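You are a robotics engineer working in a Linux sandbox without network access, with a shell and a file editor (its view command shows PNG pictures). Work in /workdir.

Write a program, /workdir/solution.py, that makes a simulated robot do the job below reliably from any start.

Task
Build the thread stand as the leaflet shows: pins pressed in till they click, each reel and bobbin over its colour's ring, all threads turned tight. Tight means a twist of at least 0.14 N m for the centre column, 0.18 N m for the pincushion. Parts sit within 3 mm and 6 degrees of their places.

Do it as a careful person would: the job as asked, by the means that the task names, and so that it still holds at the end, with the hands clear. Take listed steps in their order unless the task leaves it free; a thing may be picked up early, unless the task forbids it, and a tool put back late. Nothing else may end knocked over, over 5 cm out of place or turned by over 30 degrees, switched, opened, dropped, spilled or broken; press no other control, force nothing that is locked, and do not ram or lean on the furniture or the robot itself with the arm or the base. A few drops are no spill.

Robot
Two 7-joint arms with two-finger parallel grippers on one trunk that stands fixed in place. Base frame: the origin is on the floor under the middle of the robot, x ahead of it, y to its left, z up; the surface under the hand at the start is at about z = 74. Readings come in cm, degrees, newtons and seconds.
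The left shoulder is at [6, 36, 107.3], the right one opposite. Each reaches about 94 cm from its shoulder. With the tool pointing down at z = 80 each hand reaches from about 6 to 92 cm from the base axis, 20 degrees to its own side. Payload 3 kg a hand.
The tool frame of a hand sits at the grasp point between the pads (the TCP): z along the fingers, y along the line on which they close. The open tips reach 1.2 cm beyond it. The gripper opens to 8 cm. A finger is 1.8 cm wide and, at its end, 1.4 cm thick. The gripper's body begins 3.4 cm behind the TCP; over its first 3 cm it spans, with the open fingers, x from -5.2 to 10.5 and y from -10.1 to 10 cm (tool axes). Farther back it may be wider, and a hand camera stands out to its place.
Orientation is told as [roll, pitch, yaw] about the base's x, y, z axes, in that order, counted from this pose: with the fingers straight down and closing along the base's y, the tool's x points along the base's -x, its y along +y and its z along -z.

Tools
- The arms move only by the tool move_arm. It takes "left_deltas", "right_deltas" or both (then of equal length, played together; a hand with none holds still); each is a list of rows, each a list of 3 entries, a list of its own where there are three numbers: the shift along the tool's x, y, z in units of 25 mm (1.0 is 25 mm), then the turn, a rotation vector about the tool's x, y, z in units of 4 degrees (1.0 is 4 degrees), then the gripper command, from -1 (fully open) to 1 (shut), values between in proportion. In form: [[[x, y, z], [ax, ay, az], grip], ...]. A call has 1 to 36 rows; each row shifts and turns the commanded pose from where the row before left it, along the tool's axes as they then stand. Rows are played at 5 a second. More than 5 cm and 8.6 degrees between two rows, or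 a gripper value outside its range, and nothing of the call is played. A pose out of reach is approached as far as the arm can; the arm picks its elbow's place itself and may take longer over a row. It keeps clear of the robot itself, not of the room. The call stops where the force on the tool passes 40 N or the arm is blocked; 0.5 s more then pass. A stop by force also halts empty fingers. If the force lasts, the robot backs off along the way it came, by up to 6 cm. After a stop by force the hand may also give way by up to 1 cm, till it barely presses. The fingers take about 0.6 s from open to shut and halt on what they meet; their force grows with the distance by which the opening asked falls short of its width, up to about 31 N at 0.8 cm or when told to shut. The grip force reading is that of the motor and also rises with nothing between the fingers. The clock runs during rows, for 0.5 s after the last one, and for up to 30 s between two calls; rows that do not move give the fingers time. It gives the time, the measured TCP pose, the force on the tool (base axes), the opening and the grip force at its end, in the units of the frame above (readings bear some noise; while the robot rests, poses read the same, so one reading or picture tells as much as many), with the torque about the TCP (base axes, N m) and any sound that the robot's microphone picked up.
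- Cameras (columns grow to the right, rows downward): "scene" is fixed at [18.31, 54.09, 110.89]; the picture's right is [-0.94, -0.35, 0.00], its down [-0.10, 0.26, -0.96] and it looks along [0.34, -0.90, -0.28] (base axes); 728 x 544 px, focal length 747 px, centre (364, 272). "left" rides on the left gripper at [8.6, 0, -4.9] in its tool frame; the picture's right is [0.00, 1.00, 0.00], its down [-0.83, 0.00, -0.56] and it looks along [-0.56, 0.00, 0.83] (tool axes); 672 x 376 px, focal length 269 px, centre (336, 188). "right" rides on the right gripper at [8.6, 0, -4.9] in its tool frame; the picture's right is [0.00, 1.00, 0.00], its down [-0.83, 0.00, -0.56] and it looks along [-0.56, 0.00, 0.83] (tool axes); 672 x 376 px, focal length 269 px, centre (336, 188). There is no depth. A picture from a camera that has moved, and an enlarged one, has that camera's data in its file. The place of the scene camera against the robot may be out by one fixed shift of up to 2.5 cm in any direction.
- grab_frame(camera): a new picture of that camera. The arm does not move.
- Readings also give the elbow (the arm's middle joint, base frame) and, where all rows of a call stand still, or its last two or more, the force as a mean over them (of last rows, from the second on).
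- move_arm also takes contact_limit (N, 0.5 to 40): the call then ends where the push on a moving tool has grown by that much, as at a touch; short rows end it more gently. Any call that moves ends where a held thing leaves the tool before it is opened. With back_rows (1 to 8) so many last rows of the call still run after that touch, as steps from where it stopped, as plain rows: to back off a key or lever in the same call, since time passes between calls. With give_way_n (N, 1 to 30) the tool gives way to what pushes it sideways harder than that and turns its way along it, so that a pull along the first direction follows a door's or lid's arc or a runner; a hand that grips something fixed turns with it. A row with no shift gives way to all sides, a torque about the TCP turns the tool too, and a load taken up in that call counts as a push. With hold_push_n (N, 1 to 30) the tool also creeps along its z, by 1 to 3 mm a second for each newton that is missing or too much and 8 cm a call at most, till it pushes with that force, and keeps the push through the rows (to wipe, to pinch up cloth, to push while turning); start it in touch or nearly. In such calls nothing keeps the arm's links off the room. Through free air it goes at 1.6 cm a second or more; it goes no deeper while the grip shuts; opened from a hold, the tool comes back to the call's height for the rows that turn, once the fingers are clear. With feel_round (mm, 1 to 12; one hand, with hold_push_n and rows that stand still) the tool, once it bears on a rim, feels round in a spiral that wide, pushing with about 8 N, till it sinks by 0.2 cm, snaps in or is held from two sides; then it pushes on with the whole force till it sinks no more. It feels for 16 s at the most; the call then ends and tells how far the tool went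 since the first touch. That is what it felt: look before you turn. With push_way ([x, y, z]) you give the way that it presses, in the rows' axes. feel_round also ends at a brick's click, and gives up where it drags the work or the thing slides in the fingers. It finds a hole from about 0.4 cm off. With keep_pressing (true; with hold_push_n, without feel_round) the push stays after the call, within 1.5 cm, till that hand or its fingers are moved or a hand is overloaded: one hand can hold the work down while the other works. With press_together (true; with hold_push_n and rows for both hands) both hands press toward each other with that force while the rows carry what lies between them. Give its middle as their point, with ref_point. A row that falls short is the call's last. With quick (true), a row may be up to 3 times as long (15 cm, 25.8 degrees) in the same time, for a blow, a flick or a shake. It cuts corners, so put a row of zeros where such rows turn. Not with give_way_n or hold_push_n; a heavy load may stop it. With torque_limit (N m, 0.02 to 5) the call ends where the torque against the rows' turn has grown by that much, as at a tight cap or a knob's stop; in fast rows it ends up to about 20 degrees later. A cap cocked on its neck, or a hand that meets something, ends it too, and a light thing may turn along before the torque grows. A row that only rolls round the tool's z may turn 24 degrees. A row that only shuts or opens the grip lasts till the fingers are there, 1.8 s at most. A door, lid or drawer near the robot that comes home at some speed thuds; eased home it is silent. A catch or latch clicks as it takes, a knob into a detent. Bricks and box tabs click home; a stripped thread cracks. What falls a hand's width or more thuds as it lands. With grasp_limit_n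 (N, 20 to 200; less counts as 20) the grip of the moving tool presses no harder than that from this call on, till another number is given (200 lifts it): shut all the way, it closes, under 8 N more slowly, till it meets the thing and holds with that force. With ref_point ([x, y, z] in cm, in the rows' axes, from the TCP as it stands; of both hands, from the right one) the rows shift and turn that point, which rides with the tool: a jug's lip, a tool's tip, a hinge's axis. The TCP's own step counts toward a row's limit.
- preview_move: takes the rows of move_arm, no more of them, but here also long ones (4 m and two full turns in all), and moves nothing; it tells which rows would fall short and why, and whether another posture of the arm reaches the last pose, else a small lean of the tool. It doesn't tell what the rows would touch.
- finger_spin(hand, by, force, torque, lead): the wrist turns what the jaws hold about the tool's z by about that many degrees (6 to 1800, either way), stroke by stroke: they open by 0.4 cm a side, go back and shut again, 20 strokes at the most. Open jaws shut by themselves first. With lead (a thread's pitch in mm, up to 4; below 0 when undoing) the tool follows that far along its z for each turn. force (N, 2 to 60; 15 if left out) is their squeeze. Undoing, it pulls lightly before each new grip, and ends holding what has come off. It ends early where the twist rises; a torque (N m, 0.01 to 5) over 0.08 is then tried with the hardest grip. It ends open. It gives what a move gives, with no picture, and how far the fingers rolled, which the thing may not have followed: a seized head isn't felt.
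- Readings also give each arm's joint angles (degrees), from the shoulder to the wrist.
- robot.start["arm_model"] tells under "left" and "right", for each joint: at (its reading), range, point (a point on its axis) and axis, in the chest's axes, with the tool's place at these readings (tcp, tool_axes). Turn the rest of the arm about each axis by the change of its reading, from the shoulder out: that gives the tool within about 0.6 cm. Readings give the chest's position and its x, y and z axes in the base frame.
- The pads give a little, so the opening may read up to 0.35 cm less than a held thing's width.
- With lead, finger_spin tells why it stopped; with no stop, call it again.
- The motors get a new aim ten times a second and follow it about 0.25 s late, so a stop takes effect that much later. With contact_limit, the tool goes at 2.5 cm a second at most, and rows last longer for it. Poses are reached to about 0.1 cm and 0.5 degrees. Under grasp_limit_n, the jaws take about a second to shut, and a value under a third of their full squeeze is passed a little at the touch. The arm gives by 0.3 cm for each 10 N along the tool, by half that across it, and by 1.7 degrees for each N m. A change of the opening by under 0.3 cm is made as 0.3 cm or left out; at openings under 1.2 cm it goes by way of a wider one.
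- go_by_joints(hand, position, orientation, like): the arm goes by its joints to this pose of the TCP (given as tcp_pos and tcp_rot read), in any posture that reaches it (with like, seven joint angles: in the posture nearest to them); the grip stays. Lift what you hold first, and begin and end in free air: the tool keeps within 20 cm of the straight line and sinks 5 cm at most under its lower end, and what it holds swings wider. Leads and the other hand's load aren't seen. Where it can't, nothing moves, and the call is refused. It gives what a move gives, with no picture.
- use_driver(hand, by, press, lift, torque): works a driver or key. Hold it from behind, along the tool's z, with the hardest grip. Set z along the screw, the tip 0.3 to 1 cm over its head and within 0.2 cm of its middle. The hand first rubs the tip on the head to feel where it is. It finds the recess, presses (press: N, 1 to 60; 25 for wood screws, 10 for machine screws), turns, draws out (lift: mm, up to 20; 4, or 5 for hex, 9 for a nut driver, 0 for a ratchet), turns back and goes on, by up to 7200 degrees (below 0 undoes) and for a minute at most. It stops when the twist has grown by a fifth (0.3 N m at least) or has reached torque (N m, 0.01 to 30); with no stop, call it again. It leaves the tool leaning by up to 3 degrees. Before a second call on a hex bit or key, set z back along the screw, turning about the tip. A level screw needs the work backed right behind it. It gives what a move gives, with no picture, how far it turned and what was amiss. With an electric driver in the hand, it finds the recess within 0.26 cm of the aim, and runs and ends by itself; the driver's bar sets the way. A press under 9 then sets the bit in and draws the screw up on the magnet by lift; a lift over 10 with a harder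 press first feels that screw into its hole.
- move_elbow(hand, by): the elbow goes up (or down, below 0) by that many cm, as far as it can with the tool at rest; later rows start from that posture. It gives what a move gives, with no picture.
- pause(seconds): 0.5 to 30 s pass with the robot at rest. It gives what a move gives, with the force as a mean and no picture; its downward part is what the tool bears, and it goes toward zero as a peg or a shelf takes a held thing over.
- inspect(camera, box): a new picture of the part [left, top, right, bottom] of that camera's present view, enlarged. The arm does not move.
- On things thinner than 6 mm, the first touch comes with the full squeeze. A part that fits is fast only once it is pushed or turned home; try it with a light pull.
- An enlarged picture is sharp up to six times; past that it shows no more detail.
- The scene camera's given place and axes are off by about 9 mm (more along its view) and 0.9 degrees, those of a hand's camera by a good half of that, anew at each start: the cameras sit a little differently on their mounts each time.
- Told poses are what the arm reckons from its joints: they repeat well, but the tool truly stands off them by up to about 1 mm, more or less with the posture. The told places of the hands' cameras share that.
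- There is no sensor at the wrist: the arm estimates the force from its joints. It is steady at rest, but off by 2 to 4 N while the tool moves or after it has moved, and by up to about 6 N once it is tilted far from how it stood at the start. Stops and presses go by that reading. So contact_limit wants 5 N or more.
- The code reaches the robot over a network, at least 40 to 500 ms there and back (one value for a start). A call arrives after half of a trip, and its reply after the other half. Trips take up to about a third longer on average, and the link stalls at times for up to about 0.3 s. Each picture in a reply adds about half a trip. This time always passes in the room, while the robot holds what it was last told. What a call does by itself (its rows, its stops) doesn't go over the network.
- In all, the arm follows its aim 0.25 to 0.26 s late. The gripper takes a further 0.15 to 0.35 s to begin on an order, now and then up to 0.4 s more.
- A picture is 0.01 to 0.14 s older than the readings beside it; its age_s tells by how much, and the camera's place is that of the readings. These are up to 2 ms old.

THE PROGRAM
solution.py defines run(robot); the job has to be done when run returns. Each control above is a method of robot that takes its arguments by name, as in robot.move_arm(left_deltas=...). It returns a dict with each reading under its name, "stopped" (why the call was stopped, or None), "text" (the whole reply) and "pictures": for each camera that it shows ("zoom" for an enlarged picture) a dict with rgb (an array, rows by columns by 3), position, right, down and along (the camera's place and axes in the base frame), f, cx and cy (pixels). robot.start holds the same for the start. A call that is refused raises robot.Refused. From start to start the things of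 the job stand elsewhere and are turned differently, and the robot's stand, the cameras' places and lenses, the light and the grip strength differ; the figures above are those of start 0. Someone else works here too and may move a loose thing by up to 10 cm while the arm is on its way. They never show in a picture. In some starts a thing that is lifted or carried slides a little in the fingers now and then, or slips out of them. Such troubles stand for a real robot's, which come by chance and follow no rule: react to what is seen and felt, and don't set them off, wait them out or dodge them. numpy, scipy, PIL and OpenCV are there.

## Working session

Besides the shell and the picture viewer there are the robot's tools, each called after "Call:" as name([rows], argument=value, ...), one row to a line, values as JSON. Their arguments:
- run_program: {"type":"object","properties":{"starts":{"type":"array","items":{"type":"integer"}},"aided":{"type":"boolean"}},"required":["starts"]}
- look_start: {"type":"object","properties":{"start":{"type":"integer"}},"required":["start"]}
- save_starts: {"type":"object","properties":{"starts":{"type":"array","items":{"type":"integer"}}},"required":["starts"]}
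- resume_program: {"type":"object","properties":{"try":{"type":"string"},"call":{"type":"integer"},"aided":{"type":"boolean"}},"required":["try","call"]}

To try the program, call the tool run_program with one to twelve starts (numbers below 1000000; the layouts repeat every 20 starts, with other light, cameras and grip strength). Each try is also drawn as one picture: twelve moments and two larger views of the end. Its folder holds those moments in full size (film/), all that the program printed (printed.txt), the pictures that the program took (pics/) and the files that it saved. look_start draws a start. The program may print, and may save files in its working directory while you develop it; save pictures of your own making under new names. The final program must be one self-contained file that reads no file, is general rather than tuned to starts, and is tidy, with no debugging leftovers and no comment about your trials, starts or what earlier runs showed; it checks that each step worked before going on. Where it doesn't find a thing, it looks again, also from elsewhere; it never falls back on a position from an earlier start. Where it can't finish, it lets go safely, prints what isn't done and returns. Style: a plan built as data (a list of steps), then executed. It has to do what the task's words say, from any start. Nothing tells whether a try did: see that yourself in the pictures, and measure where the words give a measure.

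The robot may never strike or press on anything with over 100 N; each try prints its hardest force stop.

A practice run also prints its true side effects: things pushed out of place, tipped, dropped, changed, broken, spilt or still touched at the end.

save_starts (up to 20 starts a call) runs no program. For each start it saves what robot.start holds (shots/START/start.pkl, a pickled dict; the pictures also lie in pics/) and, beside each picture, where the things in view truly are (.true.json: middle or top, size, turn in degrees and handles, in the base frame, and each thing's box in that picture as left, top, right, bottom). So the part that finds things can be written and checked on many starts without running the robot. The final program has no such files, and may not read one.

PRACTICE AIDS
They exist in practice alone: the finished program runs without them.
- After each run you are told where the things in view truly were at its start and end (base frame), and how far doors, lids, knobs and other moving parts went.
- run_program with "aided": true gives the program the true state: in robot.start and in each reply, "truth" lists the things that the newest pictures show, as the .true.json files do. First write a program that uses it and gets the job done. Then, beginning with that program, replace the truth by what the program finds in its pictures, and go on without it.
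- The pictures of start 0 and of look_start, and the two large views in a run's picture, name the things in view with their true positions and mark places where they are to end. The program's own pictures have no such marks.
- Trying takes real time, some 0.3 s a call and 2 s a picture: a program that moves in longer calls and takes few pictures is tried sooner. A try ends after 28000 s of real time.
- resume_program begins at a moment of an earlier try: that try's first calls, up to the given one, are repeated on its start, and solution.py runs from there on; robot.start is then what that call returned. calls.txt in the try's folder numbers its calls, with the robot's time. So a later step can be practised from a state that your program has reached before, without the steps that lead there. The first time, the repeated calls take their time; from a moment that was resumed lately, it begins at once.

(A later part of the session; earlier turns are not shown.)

```bash
cd /workdir && ls && cat build.sh && wc -l src/*.py && cat src/10_shapes.py src/20_vision.py
```

```text
build.sh
dev
montage.py
old
pics
runs
shots
solution.py
src
start0
#!/bin/bash
# ./build.sh [dev|final]
cd /workdir
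python - <<'PY'
import glob, ast
s = "\n\n\n".join(open(f).read().strip("\n") for f in sorted(glob.glob("src/[0-9]*.py"))) + "\n"
ast.parse(s); open("dev/sol.py", "w").write(s)
PY
[ "$1" = dev ] && cat dev/sol.py dev/tail.py > solution.py
[ "$1" = final ] && cp dev/sol.py solution.py
exit 0
  359 src/10_shapes.py
  267 src/20_vision.py
  252 src/30_arm.py
  183 src/40_bench.py
  164 src/50_planner.py
  387 src/60_job.py
 1612 total
"""Builds the thread stand: column, pins, reels, bobbins, thimble, dish and pincushion.

Lengths are in cm and angles in degrees. Every part is found by fitting its known shape to the
pictures of a hand camera, which is first calibrated on the rings of the stand's base. Grips and
paths are planned against what was found. PLAN, near the end, lists the leaflet's steps.
"""
from collections import namedtuple
from dataclasses import dataclass, replace
from itertools import chain, product

import cv2
import numpy as np
from scipy.ndimage import map_coordinates
from scipy.optimize import least_squares
from scipy.spatial import Delaunay, cKDTree
from scipy.spatial.transform import Rotation

TABLE = 74.0
UP = np.array([0.0, 0.0, 1.0])
LEVEL = np.array([1.0, 1.0, 0.0])


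class Trouble(Exception):
    """Something did not work out as planned; it may be worth another try."""


class Slipped(Trouble):
    """A part is no longer between the fingers; it is given as it was last held."""

    def __init__(self, part):
        super().__init__(f"the {part.name} slipped out of the fingers")
        self.part = part


# ---------------------------------------------------------------- geometry

def length(vector):
    return np.linalg.norm(vector, axis=-1)


def unit(vector):
    return vector / (length(vector)[..., None] + 1e-12)


def dot(first, second):
    return (first * second).sum(-1)


def spin(rotation_vector):
    return Rotation.from_rotvec(np.radians(rotation_vector)).as_matrix()


def spin_of(rotation):
    return np.degrees(Rotation.from_matrix(np.array(rotation)).as_rotvec())


def turn(axis, degrees):
    """The rotation (or a stack of them) about the x, y or z axis."""
    return spin(np.asarray(degrees, float)[..., None] * np.eye(3)["xyz".index(axis)])


def angle_between(first, second):
    return np.degrees(np.arccos(np.clip(dot(unit(first), unit(second)), -1, 1)))


def angle_about(axis, first, second):
    return np.degrees(np.arctan2(dot(axis, np.cross(first, second)), dot(first, second)))


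def bearing(vector):
    return np.degrees(np.arctan2(vector[..., 1], vector[..., 0]))


def wrapped(degrees, middle=0):
    return (degrees - middle + 180) % 360 - 180 + middle


def ramp(value, low, high):
    return np.clip((value - low) / (high - low), 0, 1)


def spread(low, high, spacing):
    return np.linspace(low, high, int(np.ceil((high - low) / spacing)) + 1)


def lattice(*axes):
    return np.stack(np.meshgrid(*axes, indexing="ij"), -1).reshape(-1, len(axes))


def circle(radius, height, count):
    angles = (np.arange(count) + 0.5) * 2 * np.pi / count
    return np.stack([radius * np.cos(angles), radius * np.sin(angles), np.full(count, float(height))], 1)


def box_skin(box, spacing):
    """Points on the sides and the top of a box, given as its ranges in x, y and z."""
    points = lattice(*(spread(low, high, spacing) for low, high in box))
    low, high = np.array(box).T
    return points[np.isclose(points, high).any(1) | np.isclose(points[:, :2], low[:2]).any(1)]


class Pose:
    """A place with an orientation, or a whole array of them."""

    def __init__(self, origin=(0, 0, 0), frame=np.eye(3)):
        origin, frame = np.asarray(origin, float), np.asarray(frame, float)
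        count = np.broadcast_shapes(origin.shape[:-1], frame.shape[:-2])
        self.origin, self.frame = np.broadcast_to(origin, count + (3,)), np.broadcast_to(frame, count + (3, 3))
        self.axis, self.height = self.frame[..., 2], self.origin[..., 2]

    def __len__(self):
        return len(self.origin)

    def __getitem__(self, index):
        return Pose(self.origin[index], self.frame[index])

    def __matmul__(self, other):
        return Pose(self.at(other.origin), self.frame @ other.frame)

    def at(self, local):
        return self.origin + np.einsum("...ij,...j->...i", self.frame, local)

    def inverse(self):
        back = self.frame.swapaxes(-1, -2)
        return Pose(-np.einsum("...ij,...j->...i", back, self.origin), back)

    def shifted(self, by):
        return Pose(self.origin + by, self.frame)

    def raised(self, by):
        return self.shifted(np.asarray(by)[..., None] * UP)

    def turned(self, rotation, about):
        return Pose(about, rotation) @ self.shifted(-about)


def joined(poses):
    poses = list(poses)
    return Pose(np.concatenate([pose.origin.reshape(-1, 3) for pose in poses]),
                np.concatenate([pose.frame.reshape(-1, 3, 3) for pose in poses]))


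# ---------------------------------------------------------------- shapes

# What a camera sees of a shape: points on its edges, and spots on faces of a known colour.
Marks = namedtuple("Marks", "points tangents weights spots colours")


class Solid:
    """A shape that is known by points on its surface, about that spacing apart."""

    def __init__(self, skin, spacing):
        self.skin, self.spacing = skin, spacing
        self.middle = (skin.min(0) + skin.max(0)) / 2
        self.size = length(skin - self.middle).max()


class Turned(Solid):
    """A solid of revolution about z, standing on z = 0.

    The outline runs up the outside as (radius, height, whether the face that follows has the colour).
    """

    def __init__(self, colour, outline, reversible=False):
        self.colour, self.reversible = colour, reversible
        self.corners, self.painted = np.array(outline, float)[:, :2], np.array(outline)[:, 2] > 0
        self.radius, self.height = self.corners.max(0)
        sides = np.roll(self.corners, -1, 0) - self.corners
        self.normals = unit(sides[:, ::-1] * [1, -1])
        section = np.zeros((int(self.height * 50) + 4, int(self.radius * 50) + 4), np.uint8)
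        cv2.fillPoly(section, [np.round(self.corners * 50 + [0, 1]).astype(np.int32)], 1)
        self.section, self.known = cv2.erode(section, np.ones((3, 3), np.uint8)), {}
        skin = np.vstack([circle(r, z, 4 * int(r * 3) + 4) for start, side in zip(self.corners, sides)
                          for r, z in start + np.outer(spread(0, length(side), 0.5), unit(side))])
        super().__init__(skin[np.unique(np.round(skin / 0.25), axis=0, return_index=True)[1]], 0.55)
        self.middle = self.height / 2 * UP

    def hides(self, points, eye):
        """Whether the solid itself stands between its points and the eye."""
        rays = points[:, None] + unit(eye - points)[:, None] * np.arange(0.08, 2 * self.size, 0.06)[:, None]
        rows = np.clip(np.round(rays[..., 2] * 50 + 1), 0, len(self.section) - 1)
        columns = np.clip(np.round(length(rays[..., :2]) * 50), 0, self.section.shape[1] - 1)
        return self.section[rows.astype(int), columns.astype(int)].any(1)

    def facing(self, face, points, eye):
        return dot(self.normals[face, 0] * unit(points * LEVEL) + self.normals[face, 1] * UP, unit(eye - points))

    def edges(self, eye, spacing):
        """Rims and side lines as seen from an eye in the x-z plane, each as points, tangents and weights."""
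        for face, (start, end) in enumerate(zip(self.corners, np.roll(self.corners, -1, 0))):
            if start[0] > 0:
                rim = circle(*start, int(2 * np.pi * start[0] / spacing) + 6)
                before, after = self.facing(face - 1, rim, eye) > 0, self.facing(face, rim, eye) > 0
                crease = 0.4 * (self.normals[face - 1] @ self.normals[face] < 0.75)
                inner = 1.0 if self.painted[face - 1] != self.painted[face] else crease
                yield rim, unit(np.cross(UP, rim)), np.where(before != after, 1.0, (before & after) * inner)
            outward, upward = self.normals[face]
            grazing = (start[0] * outward - upward * (eye[2] - start[1])) / (outward * eye[0] + 1e-9)
            count = int(length(end - start) / spacing + 0.5)
            if abs(grazing) < 1 and start[0] + end[0] > 0 and count:
                stations = start + np.outer((np.arange(count) + 0.5) / count, end - start)
                for sign in (1, -1):
                    plane = np.array([[grazing, sign * np.sqrt(1 - grazing ** 2), 0], UP])
                    yield stations @ plane, np.tile(unit((end - start) @ plane), (count, 1)), np.ones(count)

    def spots(self, eye):
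        """A dozen points, spread evenly over what the eye sees of the coloured faces."""
        places, areas = [np.zeros((0, 3))], [np.zeros(0)]
        for face in np.flatnonzero(self.painted):
            start, end = self.corners[face], self.corners[(face + 1) % len(self.corners)]
            count = int(length(end - start) / 0.6) + 1
            for station in start + np.outer((np.arange(count) + 0.5) / count, end - start):
                places.append(circle(*station, 23))
                cosine = self.facing(face, places[-1], eye)
                areas.append(station[0] * length(end - start) / count * cosine * (cosine > 0.3))
        places = np.vstack(places)
        total = np.cumsum(np.concatenate(areas) * ~self.hides(places, eye))
        return places[np.searchsorted(total, (np.arange(12) + 0.5) / 12 * total[-1])] if total.any() else places[:0]

    def marks_from(self, eye, spacing):
        points, tangents, weights = map(np.concatenate, zip(*self.edges(eye, spacing)))
        keep = np.flatnonzero(weights)
        keep, spots = keep[~self.hides(points[keep], eye)], self.spots(eye)
        return Marks(points[keep], tangents[keep], weights[keep], spots, np.full(len(spots), self.colour, object))

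    def marks(self, pose, eye, spacing):
        """The marks that the eye sees at this pose, in the pose's own axes."""
        eye = pose.inverse().at(eye)
        back = turn("z", -bearing(eye))
        marks = self.marks_from(back @ eye, spacing)
        return marks._replace(points=marks.points @ back, tangents=marks.tangents @ back, spots=marks.spots @ back)

    def grouped_marks(self, poses, eye):
        """For many poses: (indices, frames, marks) for each group that is seen from about the same side."""
        eyes = poses.inverse().at(eye) - self.middle
        frames = poses.frame @ turn("z", bearing(eyes))
        codes = (np.minimum(angle_between(eyes, UP), 179) // 7.5
                 + 100 * np.round(2 * np.log2(np.maximum(length(eyes), 2 * self.size)))).astype(int)
        for code in np.unique(codes):
            if code not in self.known:
                offset = turn("y", (code % 100 + 0.5) * 7.5) @ UP * 2 ** (code // 100 / 2)
                self.known[code] = self.marks_from(self.middle + offset, max(0.2, 0.18 * np.sqrt(self.radius * self.size)))
            members = np.flatnonzero(codes == code)
            yield members, frames[members], self.known[code]


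class Board(Solid):
    """A shape that is found by the flat pattern on its face."""

    def __init__(self, strokes, spots, skin, spacing):
        super().__init__(skin, spacing)
        points = np.vstack([stroke[1:-1] for stroke in strokes])
        tangents = np.vstack([unit(stroke[2:] - stroke[:-2]) for stroke in strokes])
        places, colours = zip(*spots)
        self.pattern = Marks(points, tangents, np.ones(len(points)), np.array(places, float), np.array(colours, object))

    def marks(self, pose, eye, spacing):
        return self.pattern

    def grouped_marks(self, poses, eye):
        yield np.arange(len(poses)), poses.frame, self.pattern


def line(start, end, spacing):
    return np.linspace(start, end, int(length(np.subtract(end, start)) / spacing) + 3)


def loop(centre, radius, count):
    return (np.array(centre) + circle(radius, 0, count))[np.arange(-1, count + 1) % count]


def reel_shape(colour):
    return Turned(colour, [(0.43, 0, 0), (0.87, 0, 1), (1.36, 0, 0), (1.6, 0, 0), (1.6, 0.3, 0), (1.54, 0.3, 1),
                           (1.54, 3.9, 0), (1.6, 3.9, 0), (1.6, 4.2, 0), (1.36, 4.2, 1), (0.87, 4.2, 0), (0.43, 4.2, 0)],
                  reversible=True)


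def bobbin_shape(colour):
    return Turned(colour, [(0.41, 0, 0), (0.57, 0, 1), (0.9, 0, 0), (1.05, 0, 0), (1.05, 0.08, 0), (0.98, 0.08, 1),
                           (0.98, 1.1, 0), (1.05, 1.1, 0), (1.05, 1.18, 0), (0.9, 1.18, 1), (0.57, 1.18, 0), (0.41, 1.18, 0)],
                  reversible=True)


COLUMN = Turned("wood", [(0, 1, 0), (0.45, 1, 0), (0.45, 0, 1), (1.6, 0, 1), (1.6, 0.8, 1), (1.2, 1.5, 1), (1.2, 7, 1),
                         (1.6, 7.7, 1), (1.6, 8.5, 1), (0.4, 8.5, 0), (0.4, 10.05, 0), (0.3, 10.2, 0), (0, 10.2, 0)])
PIN = Turned(None, [(0, 0, 0), (0.2, 0, 0), (0.25, 0.06, 0), (0.25, 1, 0), (0.8, 1, 0), (0.8, 1.3, 0),
                    (0.25, 1.3, 0), (0.25, 7.2, 0), (0.08, 7.6, 0), (0, 7.6, 0)])
THIMBLE = Turned("brass", [(0, 2, 0), (0.6, 1.8, 0), (0.76, 0, 1), (0.9, 0, 1), (0.9, 0.2, 1), (0.73, 1.85, 1),
                           (0.5, 2.2, 1), (0, 2.2, 0)])
DISH = Turned("walnut", [(0.46, 0, 1), (4.4, 0, 1), (4.8, 0.45, 1), (4.8, 1.8, 1), (4.4, 1.8, 1), (4.4, 0.8, 1),
                         (4.0, 0.5, 1), (0.46, 0.5, 0)])
CUSHION = Turned("pink", [(0, 1, 0), (0.45, 1, 0), (0.45, 0, 0), (1.4, 0, 0), (1.4, 1.6, 0), (2.1, 2, 0), (2.1, 3.1, 0),
                          (1.9, 3.1, 1), (2.05, 3.7, 1), (1.8, 4.4, 1), (1.15, 4.9, 1), (0, 5, 0)])
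STUD = Turned(None, [(0, 0, 0), (0.4, 0, 0), (0.4, 1.25, 0), (0.3, 1.4, 0), (0, 1.4, 0)])
PEG = Turned("wood", [(0, 0, 1), (0.58, 0, 1), (0.58, 1.1, 1), (0.4, 1.5, 1), (0, 1.5, 0)])

# Places on the base and on the pin rack, in their own frames, whose origins lie on the table.
DECK = 2.2
RINGS = {"green": (6.2, -3.6), "blue": (6.2, 3.6), "yellow": (-6.2, 3.6), "red": (-6.2, -3.6)}
CENTRE, PEG_PLACE = (0, 0), (0, -4.7)
RACK_TOP = 1.6
RACK_HOLES = [(0, y) for y in (-7.5, -2.5, 2.5, 7.5)]
PIN_FOOT = 1.0


def base_shape():
    strokes = [loop((*place, DECK), radius, count) for place in RINGS.values() for radius, count in ((2.15, 41), (1.19, 23))]
    spots = [(spot + (*place, 0), colour) for colour, place in RINGS.items() for spot in circle(1.7, DECK, 4)]
    skin = box_skin(((-9.5, 9.5), (-6.6, 6.6), (0, DECK)), 0.8)
    return Board(strokes, spots, skin[length(np.maximum(np.abs(skin[:, :2]) - [7.3, 4.4], 0)) < 2.5], 0.8)


def rack_shape():
    strokes = [loop((*hole, RACK_TOP + 0.3), 0.8, 11) for hole in RACK_HOLES]
    strokes += [line((x, -9.4, RACK_TOP), (x, 9.4, RACK_TOP), 0.8) for x in (-1.5, 1.5)]
    strokes += [line((-1.4, y, RACK_TOP), (1.4, y, RACK_TOP), 0.4) for y in (-9.5, 9.5)]
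    spots = [((x, y, RACK_TOP), "wood") for x in (-0.9, 0.9) for y in (-9, -5, 0, 5, 9)]
    return Board(strokes, spots, box_skin(((-1.5, 1.5), (-9.5, 9.5), (0, RACK_TOP)), 0.8), 0.8)
< truncated lines 348-385 >
...elf, pose):
        return replace(self, pose=pose)


# ---------------------------------------------------------------- pictures

# Colour: middle and half width of its hues, and the range of its saturation.
PAINT = {"red": (4, 11, 0.42, 1), "yellow": (48, 9, 0.52, 1), "green": (118, 42, 0.24, 1),
         "blue": (230, 25, 0.22, 1), "pink": (334, 18, 0.33, 1), "brass": (38, 7, 0.70, 1),
         "wood": (34, 8, 0.36, 0.70), "walnut": (19, 8, 0.40, 0.85), "paper": (0, 180, 0, 0.26)}
TABLE_TINT = np.array([1.13, 1.0, 0.76])

# How well a pose matches the pictures, in its edges and in its colours, and how much of it they show.
# Edges count in full only where ENOUGH of them are shown.
Match = namedtuple("Match", "edges colour shown")
ENOUGH = 0.7


class Picture:
    """One picture with its camera, corrected by the mount's error (a shift and a turn in camera axes)."""

    def __init__(self, shot, mount, balance, fingers):
        self.raw, self.fingers = np.asarray(shot["rgb"], np.float32), fingers
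        self.size = np.array(self.raw.shape[1::-1])
        axes = np.column_stack([shot["right"], shot["down"], shot["along"]])
        self.told = Pose(shot["position"], Rotation.from_matrix(axes).as_matrix())
        self.focal, self.centre = shot["f"], np.array([shot["cx"], shot["cy"]]) - 0.5
        self.remount(mount)
        self.rebalance(balance)
        self.cover([])

    def remount(self, mount):
        camera = self.told @ Pose(mount[:3], spin(mount[3:]))
        self.eye, self.axes = camera.origin, camera.frame

    def rebalance(self, balance):
        self.rgb, self.cache = cv2.GaussianBlur(self.raw * np.float32(balance), (0, 0), 0.7), {}

    def project(self, points):
        local = (points - self.eye) @ self.axes
        return self.centre + self.focal * local[..., :2] / np.maximum(local[..., 2:], 0.5), local[..., 2]

    def cover(self, things):
        """Notes, at half size, how far off the surfaces are that hide whatever lies behind them."""
        self.layers, self.nearest = {None: np.full(self.size[::-1] // 2 + 1, np.inf, np.float32)}, {}
        for thing in [*things, self.fingers]:
            pixels, depths = self.project(thing.skin)
            widths = thing.shape.spacing * self.focal / np.maximum(depths, 2)
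            near = (depths > 2) & (np.abs(pixels - self.size / 2) < self.size / 2 + widths[:, None] / 2).all(1)
            if near.any():
                layer = self.layers[None].copy()
                columns, rows = (np.clip(pixels[near], 0, self.size) / 2).astype(int).T
                np.minimum.at(layer, (rows, columns), depths[near] + thing.shape.spacing)
                width = int(np.percentile(widths[near], 90) / 4) * 2 + 3
                self.layers[thing.name] = cv2.erode(layer, np.ones((width, width), np.uint8))

    def cells(self, pixels, depths, name):
        """The flat indices of these pixels, and whether a point of the named thing can be seen there."""
        if name not in self.nearest:
            nearest = np.min([layer for key, layer in self.layers.items() if key != name], 0)
            self.nearest[name] = nearest.repeat(2, 0).repeat(2, 1)[:self.size[1], :self.size[0]].ravel()
        across, down = pixels[..., 0], pixels[..., 1]
        inside = (across > 2) & (down > 2) & (across < self.size[0] - 3) & (down < self.size[1] - 3) & (depths > 1)
        index = ((down + 0.5).astype(np.int32) * int(self.size[0]) + (across + 0.5).astype(np.int32)) * inside
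        return index, inside & (depths < self.nearest[name][index])

    def shows(self, points, name):
        return self.cells(*self.project(points), name)[1]

    def likeness(self, colour):
        """How much each pixel looks like the colour, from 0 to 1."""
        if colour not in self.cache:
            hue, saturation, value = cv2.split(cv2.cvtColor(self.rgb / 255, cv2.COLOR_RGB2HSV))
            middle, width, low, high = PAINT[colour]
            self.cache[colour] = (ramp(np.abs(wrapped(hue - middle)), width + 6, width) * ramp(value, 0.03, 0.08)
                                  * ramp(saturation, low - 0.12, low) * ramp(saturation, high + 0.12, high)).ravel()
        return self.cache[colour]

    def grain(self, blur):
        """The direction of the edge at each pixel as a doubled angle; its length tells how clear the edge is."""
        level = round(2 * np.log2(max(blur, 0.7)))
        if level not in self.cache:
            sigma = 2 ** (level / 2)
            red, green, blue = cv2.split(np.log(cv2.GaussianBlur(self.rgb, (0, 0), 0.5 * sigma) + 20))
            channels = cv2.merge([(red + green + blue) / 3, 2 * (red - green), 1.5 * (green - blue)])
            across, down = (cv2.Scharr(channels, -1, *order, scale=1 / 32) for order in ((1, 0), (0, 1)))
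            xx, yy, xy = (cv2.GaussianBlur(dot(a, b), (0, 0), 0.8 * sigma)
                          for a, b in ((across, across), (down, down), (across, down)))
            energy = xx + yy + 4 * np.median(xx + yy) + (0.012 / sigma) ** 2
            self.cache[level] = ((yy - xx) / energy).ravel(), (-2 * xy / energy).ravel()
        return self.cache[level]

    def nearest_edges(self, pixels, normals, reach):
        """For each pixel, the offset along its normal to the strongest edge within reach, and how clear that is."""
        offsets = np.arange(-np.ceil(reach) - 1.5, np.ceil(reach) + 1.6, 0.5)
        places = pixels[:, None] + normals[:, None] * offsets[:, None]
        tangents = (normals[:, ::-1] * [1, -1])[:, None]
        profile = np.mean([[map_coordinates(channel, (places + side * tangents).T[::-1], order=1, mode="nearest")
                            for channel in cv2.split(self.rgb)] for side in (-1, 0, 1)], 0).T
        strength, offsets = length(profile[:, 4:] - profile[:, :-4]), offsets[3:-3]
        left, peak, right = strength[:, :-2], strength[:, 1:-1], strength[:, 2:]
        worth = peak * ((peak >= left) & (peak > right)) / (1 + (offsets / reach) ** 2)
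        best = np.arange(len(pixels)), worth.argmax(1)
        shift = 0.25 * (left[best] - right[best]) / np.minimum(left[best] - 2 * peak[best] + right[best], -1e-6)
        return offsets[best[1]] + np.clip(shift, -0.5, 0.5), ramp(worth[best], 2, 12)


def rate(thing, poses, pictures, coarseness, most=400):
    """The Match of the thing at each pose, using at most so many of its edge points."""
    shape, sums = thing.shape, np.zeros((4, len(poses)))
    centres = poses.at(shape.middle)
    for picture in pictures:
        pixels, depths = picture.project(centres)
        margin = picture.focal * shape.size / np.maximum(depths[:, None], 1)
        near = np.flatnonzero((depths > 3) & ((pixels > -margin) & (pixels < picture.size + margin)).all(1))
        for first in range(0, len(near), 600000 // most):
            chunk = near[first:first + 600000 // most]
            cosine, sine = picture.grain(0.35 * coarseness * picture.focal / np.median(depths[near]))
            for members, frames, marks in shape.grouped_marks(poses[chunk], picture.eye):
                rows, some = chunk[members], slice(None, None, len(marks.points) // most + 1)
                into = np.float32(frames.swapaxes(1, 2) @ picture.axes)
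                start = np.float32((poses.origin[rows] - picture.eye) @ picture.axes)[:, None]
                local = np.float32(np.vstack([marks.spots, marks.points[some]])) @ into + start
                flat = local[..., :2] / np.maximum(local[..., 2:], 0.5)
                index, seen = picture.cells(np.float32(picture.centre) + picture.focal * flat, local[..., 2], thing.name)
                count = len(marks.spots)
                for spot, colour in enumerate(marks.colours):
                    sums[0, rows] += picture.likeness(colour)[index[:, spot]] * seen[:, spot] / count
                    sums[1, rows] += seen[:, spot] / count
                index, seen, tangents = index[:, count:], seen[:, count:], np.float32(marks.tangents[some]) @ into
                dx, dy = np.moveaxis(tangents[..., :2] - flat[:, count:] * tangents[..., 2:], -1, 0)
                agree = ((dx * dx - dy * dy) * cosine[index] + 2 * dx * dy * sine[index]) / (dx * dx + dy * dy + 1e-6)
                weights = marks.weights[some] / marks.weights[some].sum()
                sums[2, rows] += (agree * seen) @ weights
                sums[3, rows] += seen @ weights
    return Match(sums[2] / np.maximum(sums[3], ENOUGH * len(pictures) ** 0.4), (sums[0] + 0.05) / (sums[1] + 0.05), sums[3])


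def judge(thing, pictures):
    return Match(*(value[0] for value in rate(thing, thing.pose[None], pictures, 0.1)))


def merit(match):
    return match.edges * (0.3 + 0.7 * match.colour)


def edge_misses(thing, picture, reach):
    """Pairs the thing's edges with those in the picture; gives a function that measures the misses at any pose."""
    scale = picture.focal / max(length(thing.centre - picture.eye), 4)
    marks = thing.shape.marks(thing.pose, picture.eye, np.clip(4 / scale, 0.08, 0.3))
    seen = picture.shows(thing.pose.at(marks.points), thing.name)
    points = marks.points[seen]
    pixels = picture.project(thing.pose.at(points))[0]
    tangents = picture.project(thing.pose.at(points + 0.01 * marks.tangents[seen]))[0] - pixels
    normals, reach = unit(tangents[:, ::-1] * [1, -1]), max(1.5, reach * scale)
    offsets, clear = picture.nearest_edges(pixels, normals, reach)
    goals, weights = pixels + normals * offsets[:, None], np.sqrt(clear * marks.weights[seen])

    def misses(pose):
        miss = dot(picture.project(pose.at(points))[0] - goals, normals) / max(0.5, 0.3 * reach)
        return weights * np.sign(miss) * np.sqrt(np.log1p(miss * miss))

    return misses


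def ways(shifts, turns=(0, 0, 0), frame=np.eye(3)):
    """The motions, along and about the frame's axes, that a fit may make; each is as large as is to be expected."""
    rows = np.diag(np.concatenate([shifts, turns]).astype(float))
    return (rows.reshape(6, 2, 3) @ frame.T).reshape(6, 6)[rows.any(1)]


def nudge(thing, motion):
    """The pose that shifts the thing, and turns it about its centre, by this motion."""
    return Pose(thing.centre + motion[:3], spin(motion[3:])) @ Pose(-thing.centre)


def fit(thing, pictures, freedom, reaches=(0.25, 0.12, 0.06), riders=()):
    """The thing, moved in the ways of its freedom till its edges and its riders' lie on those in the pictures."""
    amounts = np.zeros(len(freedom))
    for reach in reaches:
        motion = nudge(thing, amounts @ freedom)
        pairs = [(member.pose, edge_misses(member.posed(motion @ member.pose), picture, reach))
                 for member in (thing, *riders) for picture in pictures]

        def all_misses(trial):
            moved = nudge(thing, trial @ freedom)
            return np.concatenate([trial] + [misses(moved @ pose) for pose, misses in pairs])

        amounts = least_squares(all_misses, amounts, max_nfev=12).x
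    return thing.posed(nudge(thing, amounts @ freedom) @ thing.pose)


def search(thing, poses, pictures, coarseness, freedom, finalists=4):
    """The thing at the best of the poses, refined, with its merit; the poses lie about that coarseness apart."""
    for most, keep in ((12, 30000), (30, 2000)):
        if len(poses) > keep:
            match = rate(thing, poses, pictures, 1.5 * coarseness, most)
            poses = poses[np.argsort(-merit(match))[:keep]]
    merits, centres = merit(rate(thing, poses, pictures, coarseness)), poses.at(thing.shape.middle)
    results = [(thing, 0.0)]
    while len(results) <= finalists and merits.max(initial=0) > max(0.1, 0.5 * max(score for _, score in results)):
        best = merits.argmax()
        rough = thing.posed(poses[best])
        showing = [picture for picture in pictures if picture.shows(rough.skin, thing.name).any()]
        found = fit(rough, showing, freedom, (coarseness, 0.5 * coarseness, 0.2 * coarseness, 0.05))
        results.append((found, merit(judge(found, pictures))))
        alike = np.einsum("nij,ij->n", poses.frame, poses.frame[best]) > 2.6
        merits[alike & (length(centres - centres[best]) < 2.5 * coarseness)] = 0
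    return max(results, key=lambda result: result[1])


def resting(shape, places, frames, floor):
    """Poses with each frame, and the shape's middle over each place, that rest on a floor of this height."""
    frames = np.reshape(frames, (-1, 3, 3))
    offsets = -(frames @ shape.middle)
    offsets[:, 2] = floor - (shape.skin @ frames[:, 2].T).min(0)
    origins = np.column_stack([places, np.zeros(len(places))])[:, None] + offsets
    return Pose(origins.reshape(-1, 3), np.tile(frames, (len(places), 1, 1)))


def around(centre, reach, spacing):
    places = lattice(*[spread(-reach, reach, spacing)] * 2)
    return centre[:2] + places[length(places) <= reach]


def calibrate(base, pictures):
    """The mount error of the camera that took these pictures of the base, and the base where it truly is."""
    rings = [(*place, DECK) for place in RINGS.values()]
    freedom = ways((2, 2, 0.02), (0, 0, 20))
    sightings = []
    for picture in pictures:
        poses = resting(BASE, around(base.centre, 3.5, 0.4), base.pose.frame @ turn("z", [-4, 0, 4]), TABLE)
        seen, score = search(base, poses, [picture], 0.5, ways((0.5, 0.5, 0.5), (0, 0, 5)), finalists=1)
        if score > 0.3:
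            sightings.append((picture, picture.project(seen.pose.at(rings))[0]))
    if len(sightings) < 3:
        raise Trouble("too few pictures show the base's rings")

    def apply(trial):
        for picture in pictures:
            picture.remount(0.5 * trial[:6])
        return nudge(base, trial[6:] @ freedom) @ base.pose

    def ring_misses(trial):
        centres = apply(trial).at(rings)
        return np.concatenate([trial] + [(picture.project(centres)[0] - pixels).ravel() for picture, pixels in sightings])

    values = least_squares(ring_misses, np.zeros(10), loss="soft_l1").x
    for reach in (0.25, 0.12, 0.06):
        moved = base.posed(apply(values))
        pairs = [edge_misses(moved, picture, reach) for picture, _ in sightings]

        def all_misses(trial):
            pose = apply(trial)
            return np.concatenate([trial] + [0.5 * misses(pose) for misses in pairs])

        values = least_squares(all_misses, values, max_nfev=20).x
    return 0.5 * values[:6], base.posed(apply(values))


def colour_balance(base, pictures):
    """The gains for red, green and blue that take the camera's cast out of the table round the base."""
    points = np.vstack([circle(radius, TABLE, 60) for radius in (13, 15, 17)]) + base.centre * LEVEL
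    samples = []
    for picture in pictures:
        index, seen = picture.cells(*picture.project(points), "table")
        samples.append(picture.raw.reshape(-1, 3)[index[seen]] + 1)
    samples = np.vstack(samples)
    return np.clip(TABLE_TINT / np.median(samples / samples[:, 1:2], 0), 0.85, 1.18)
```

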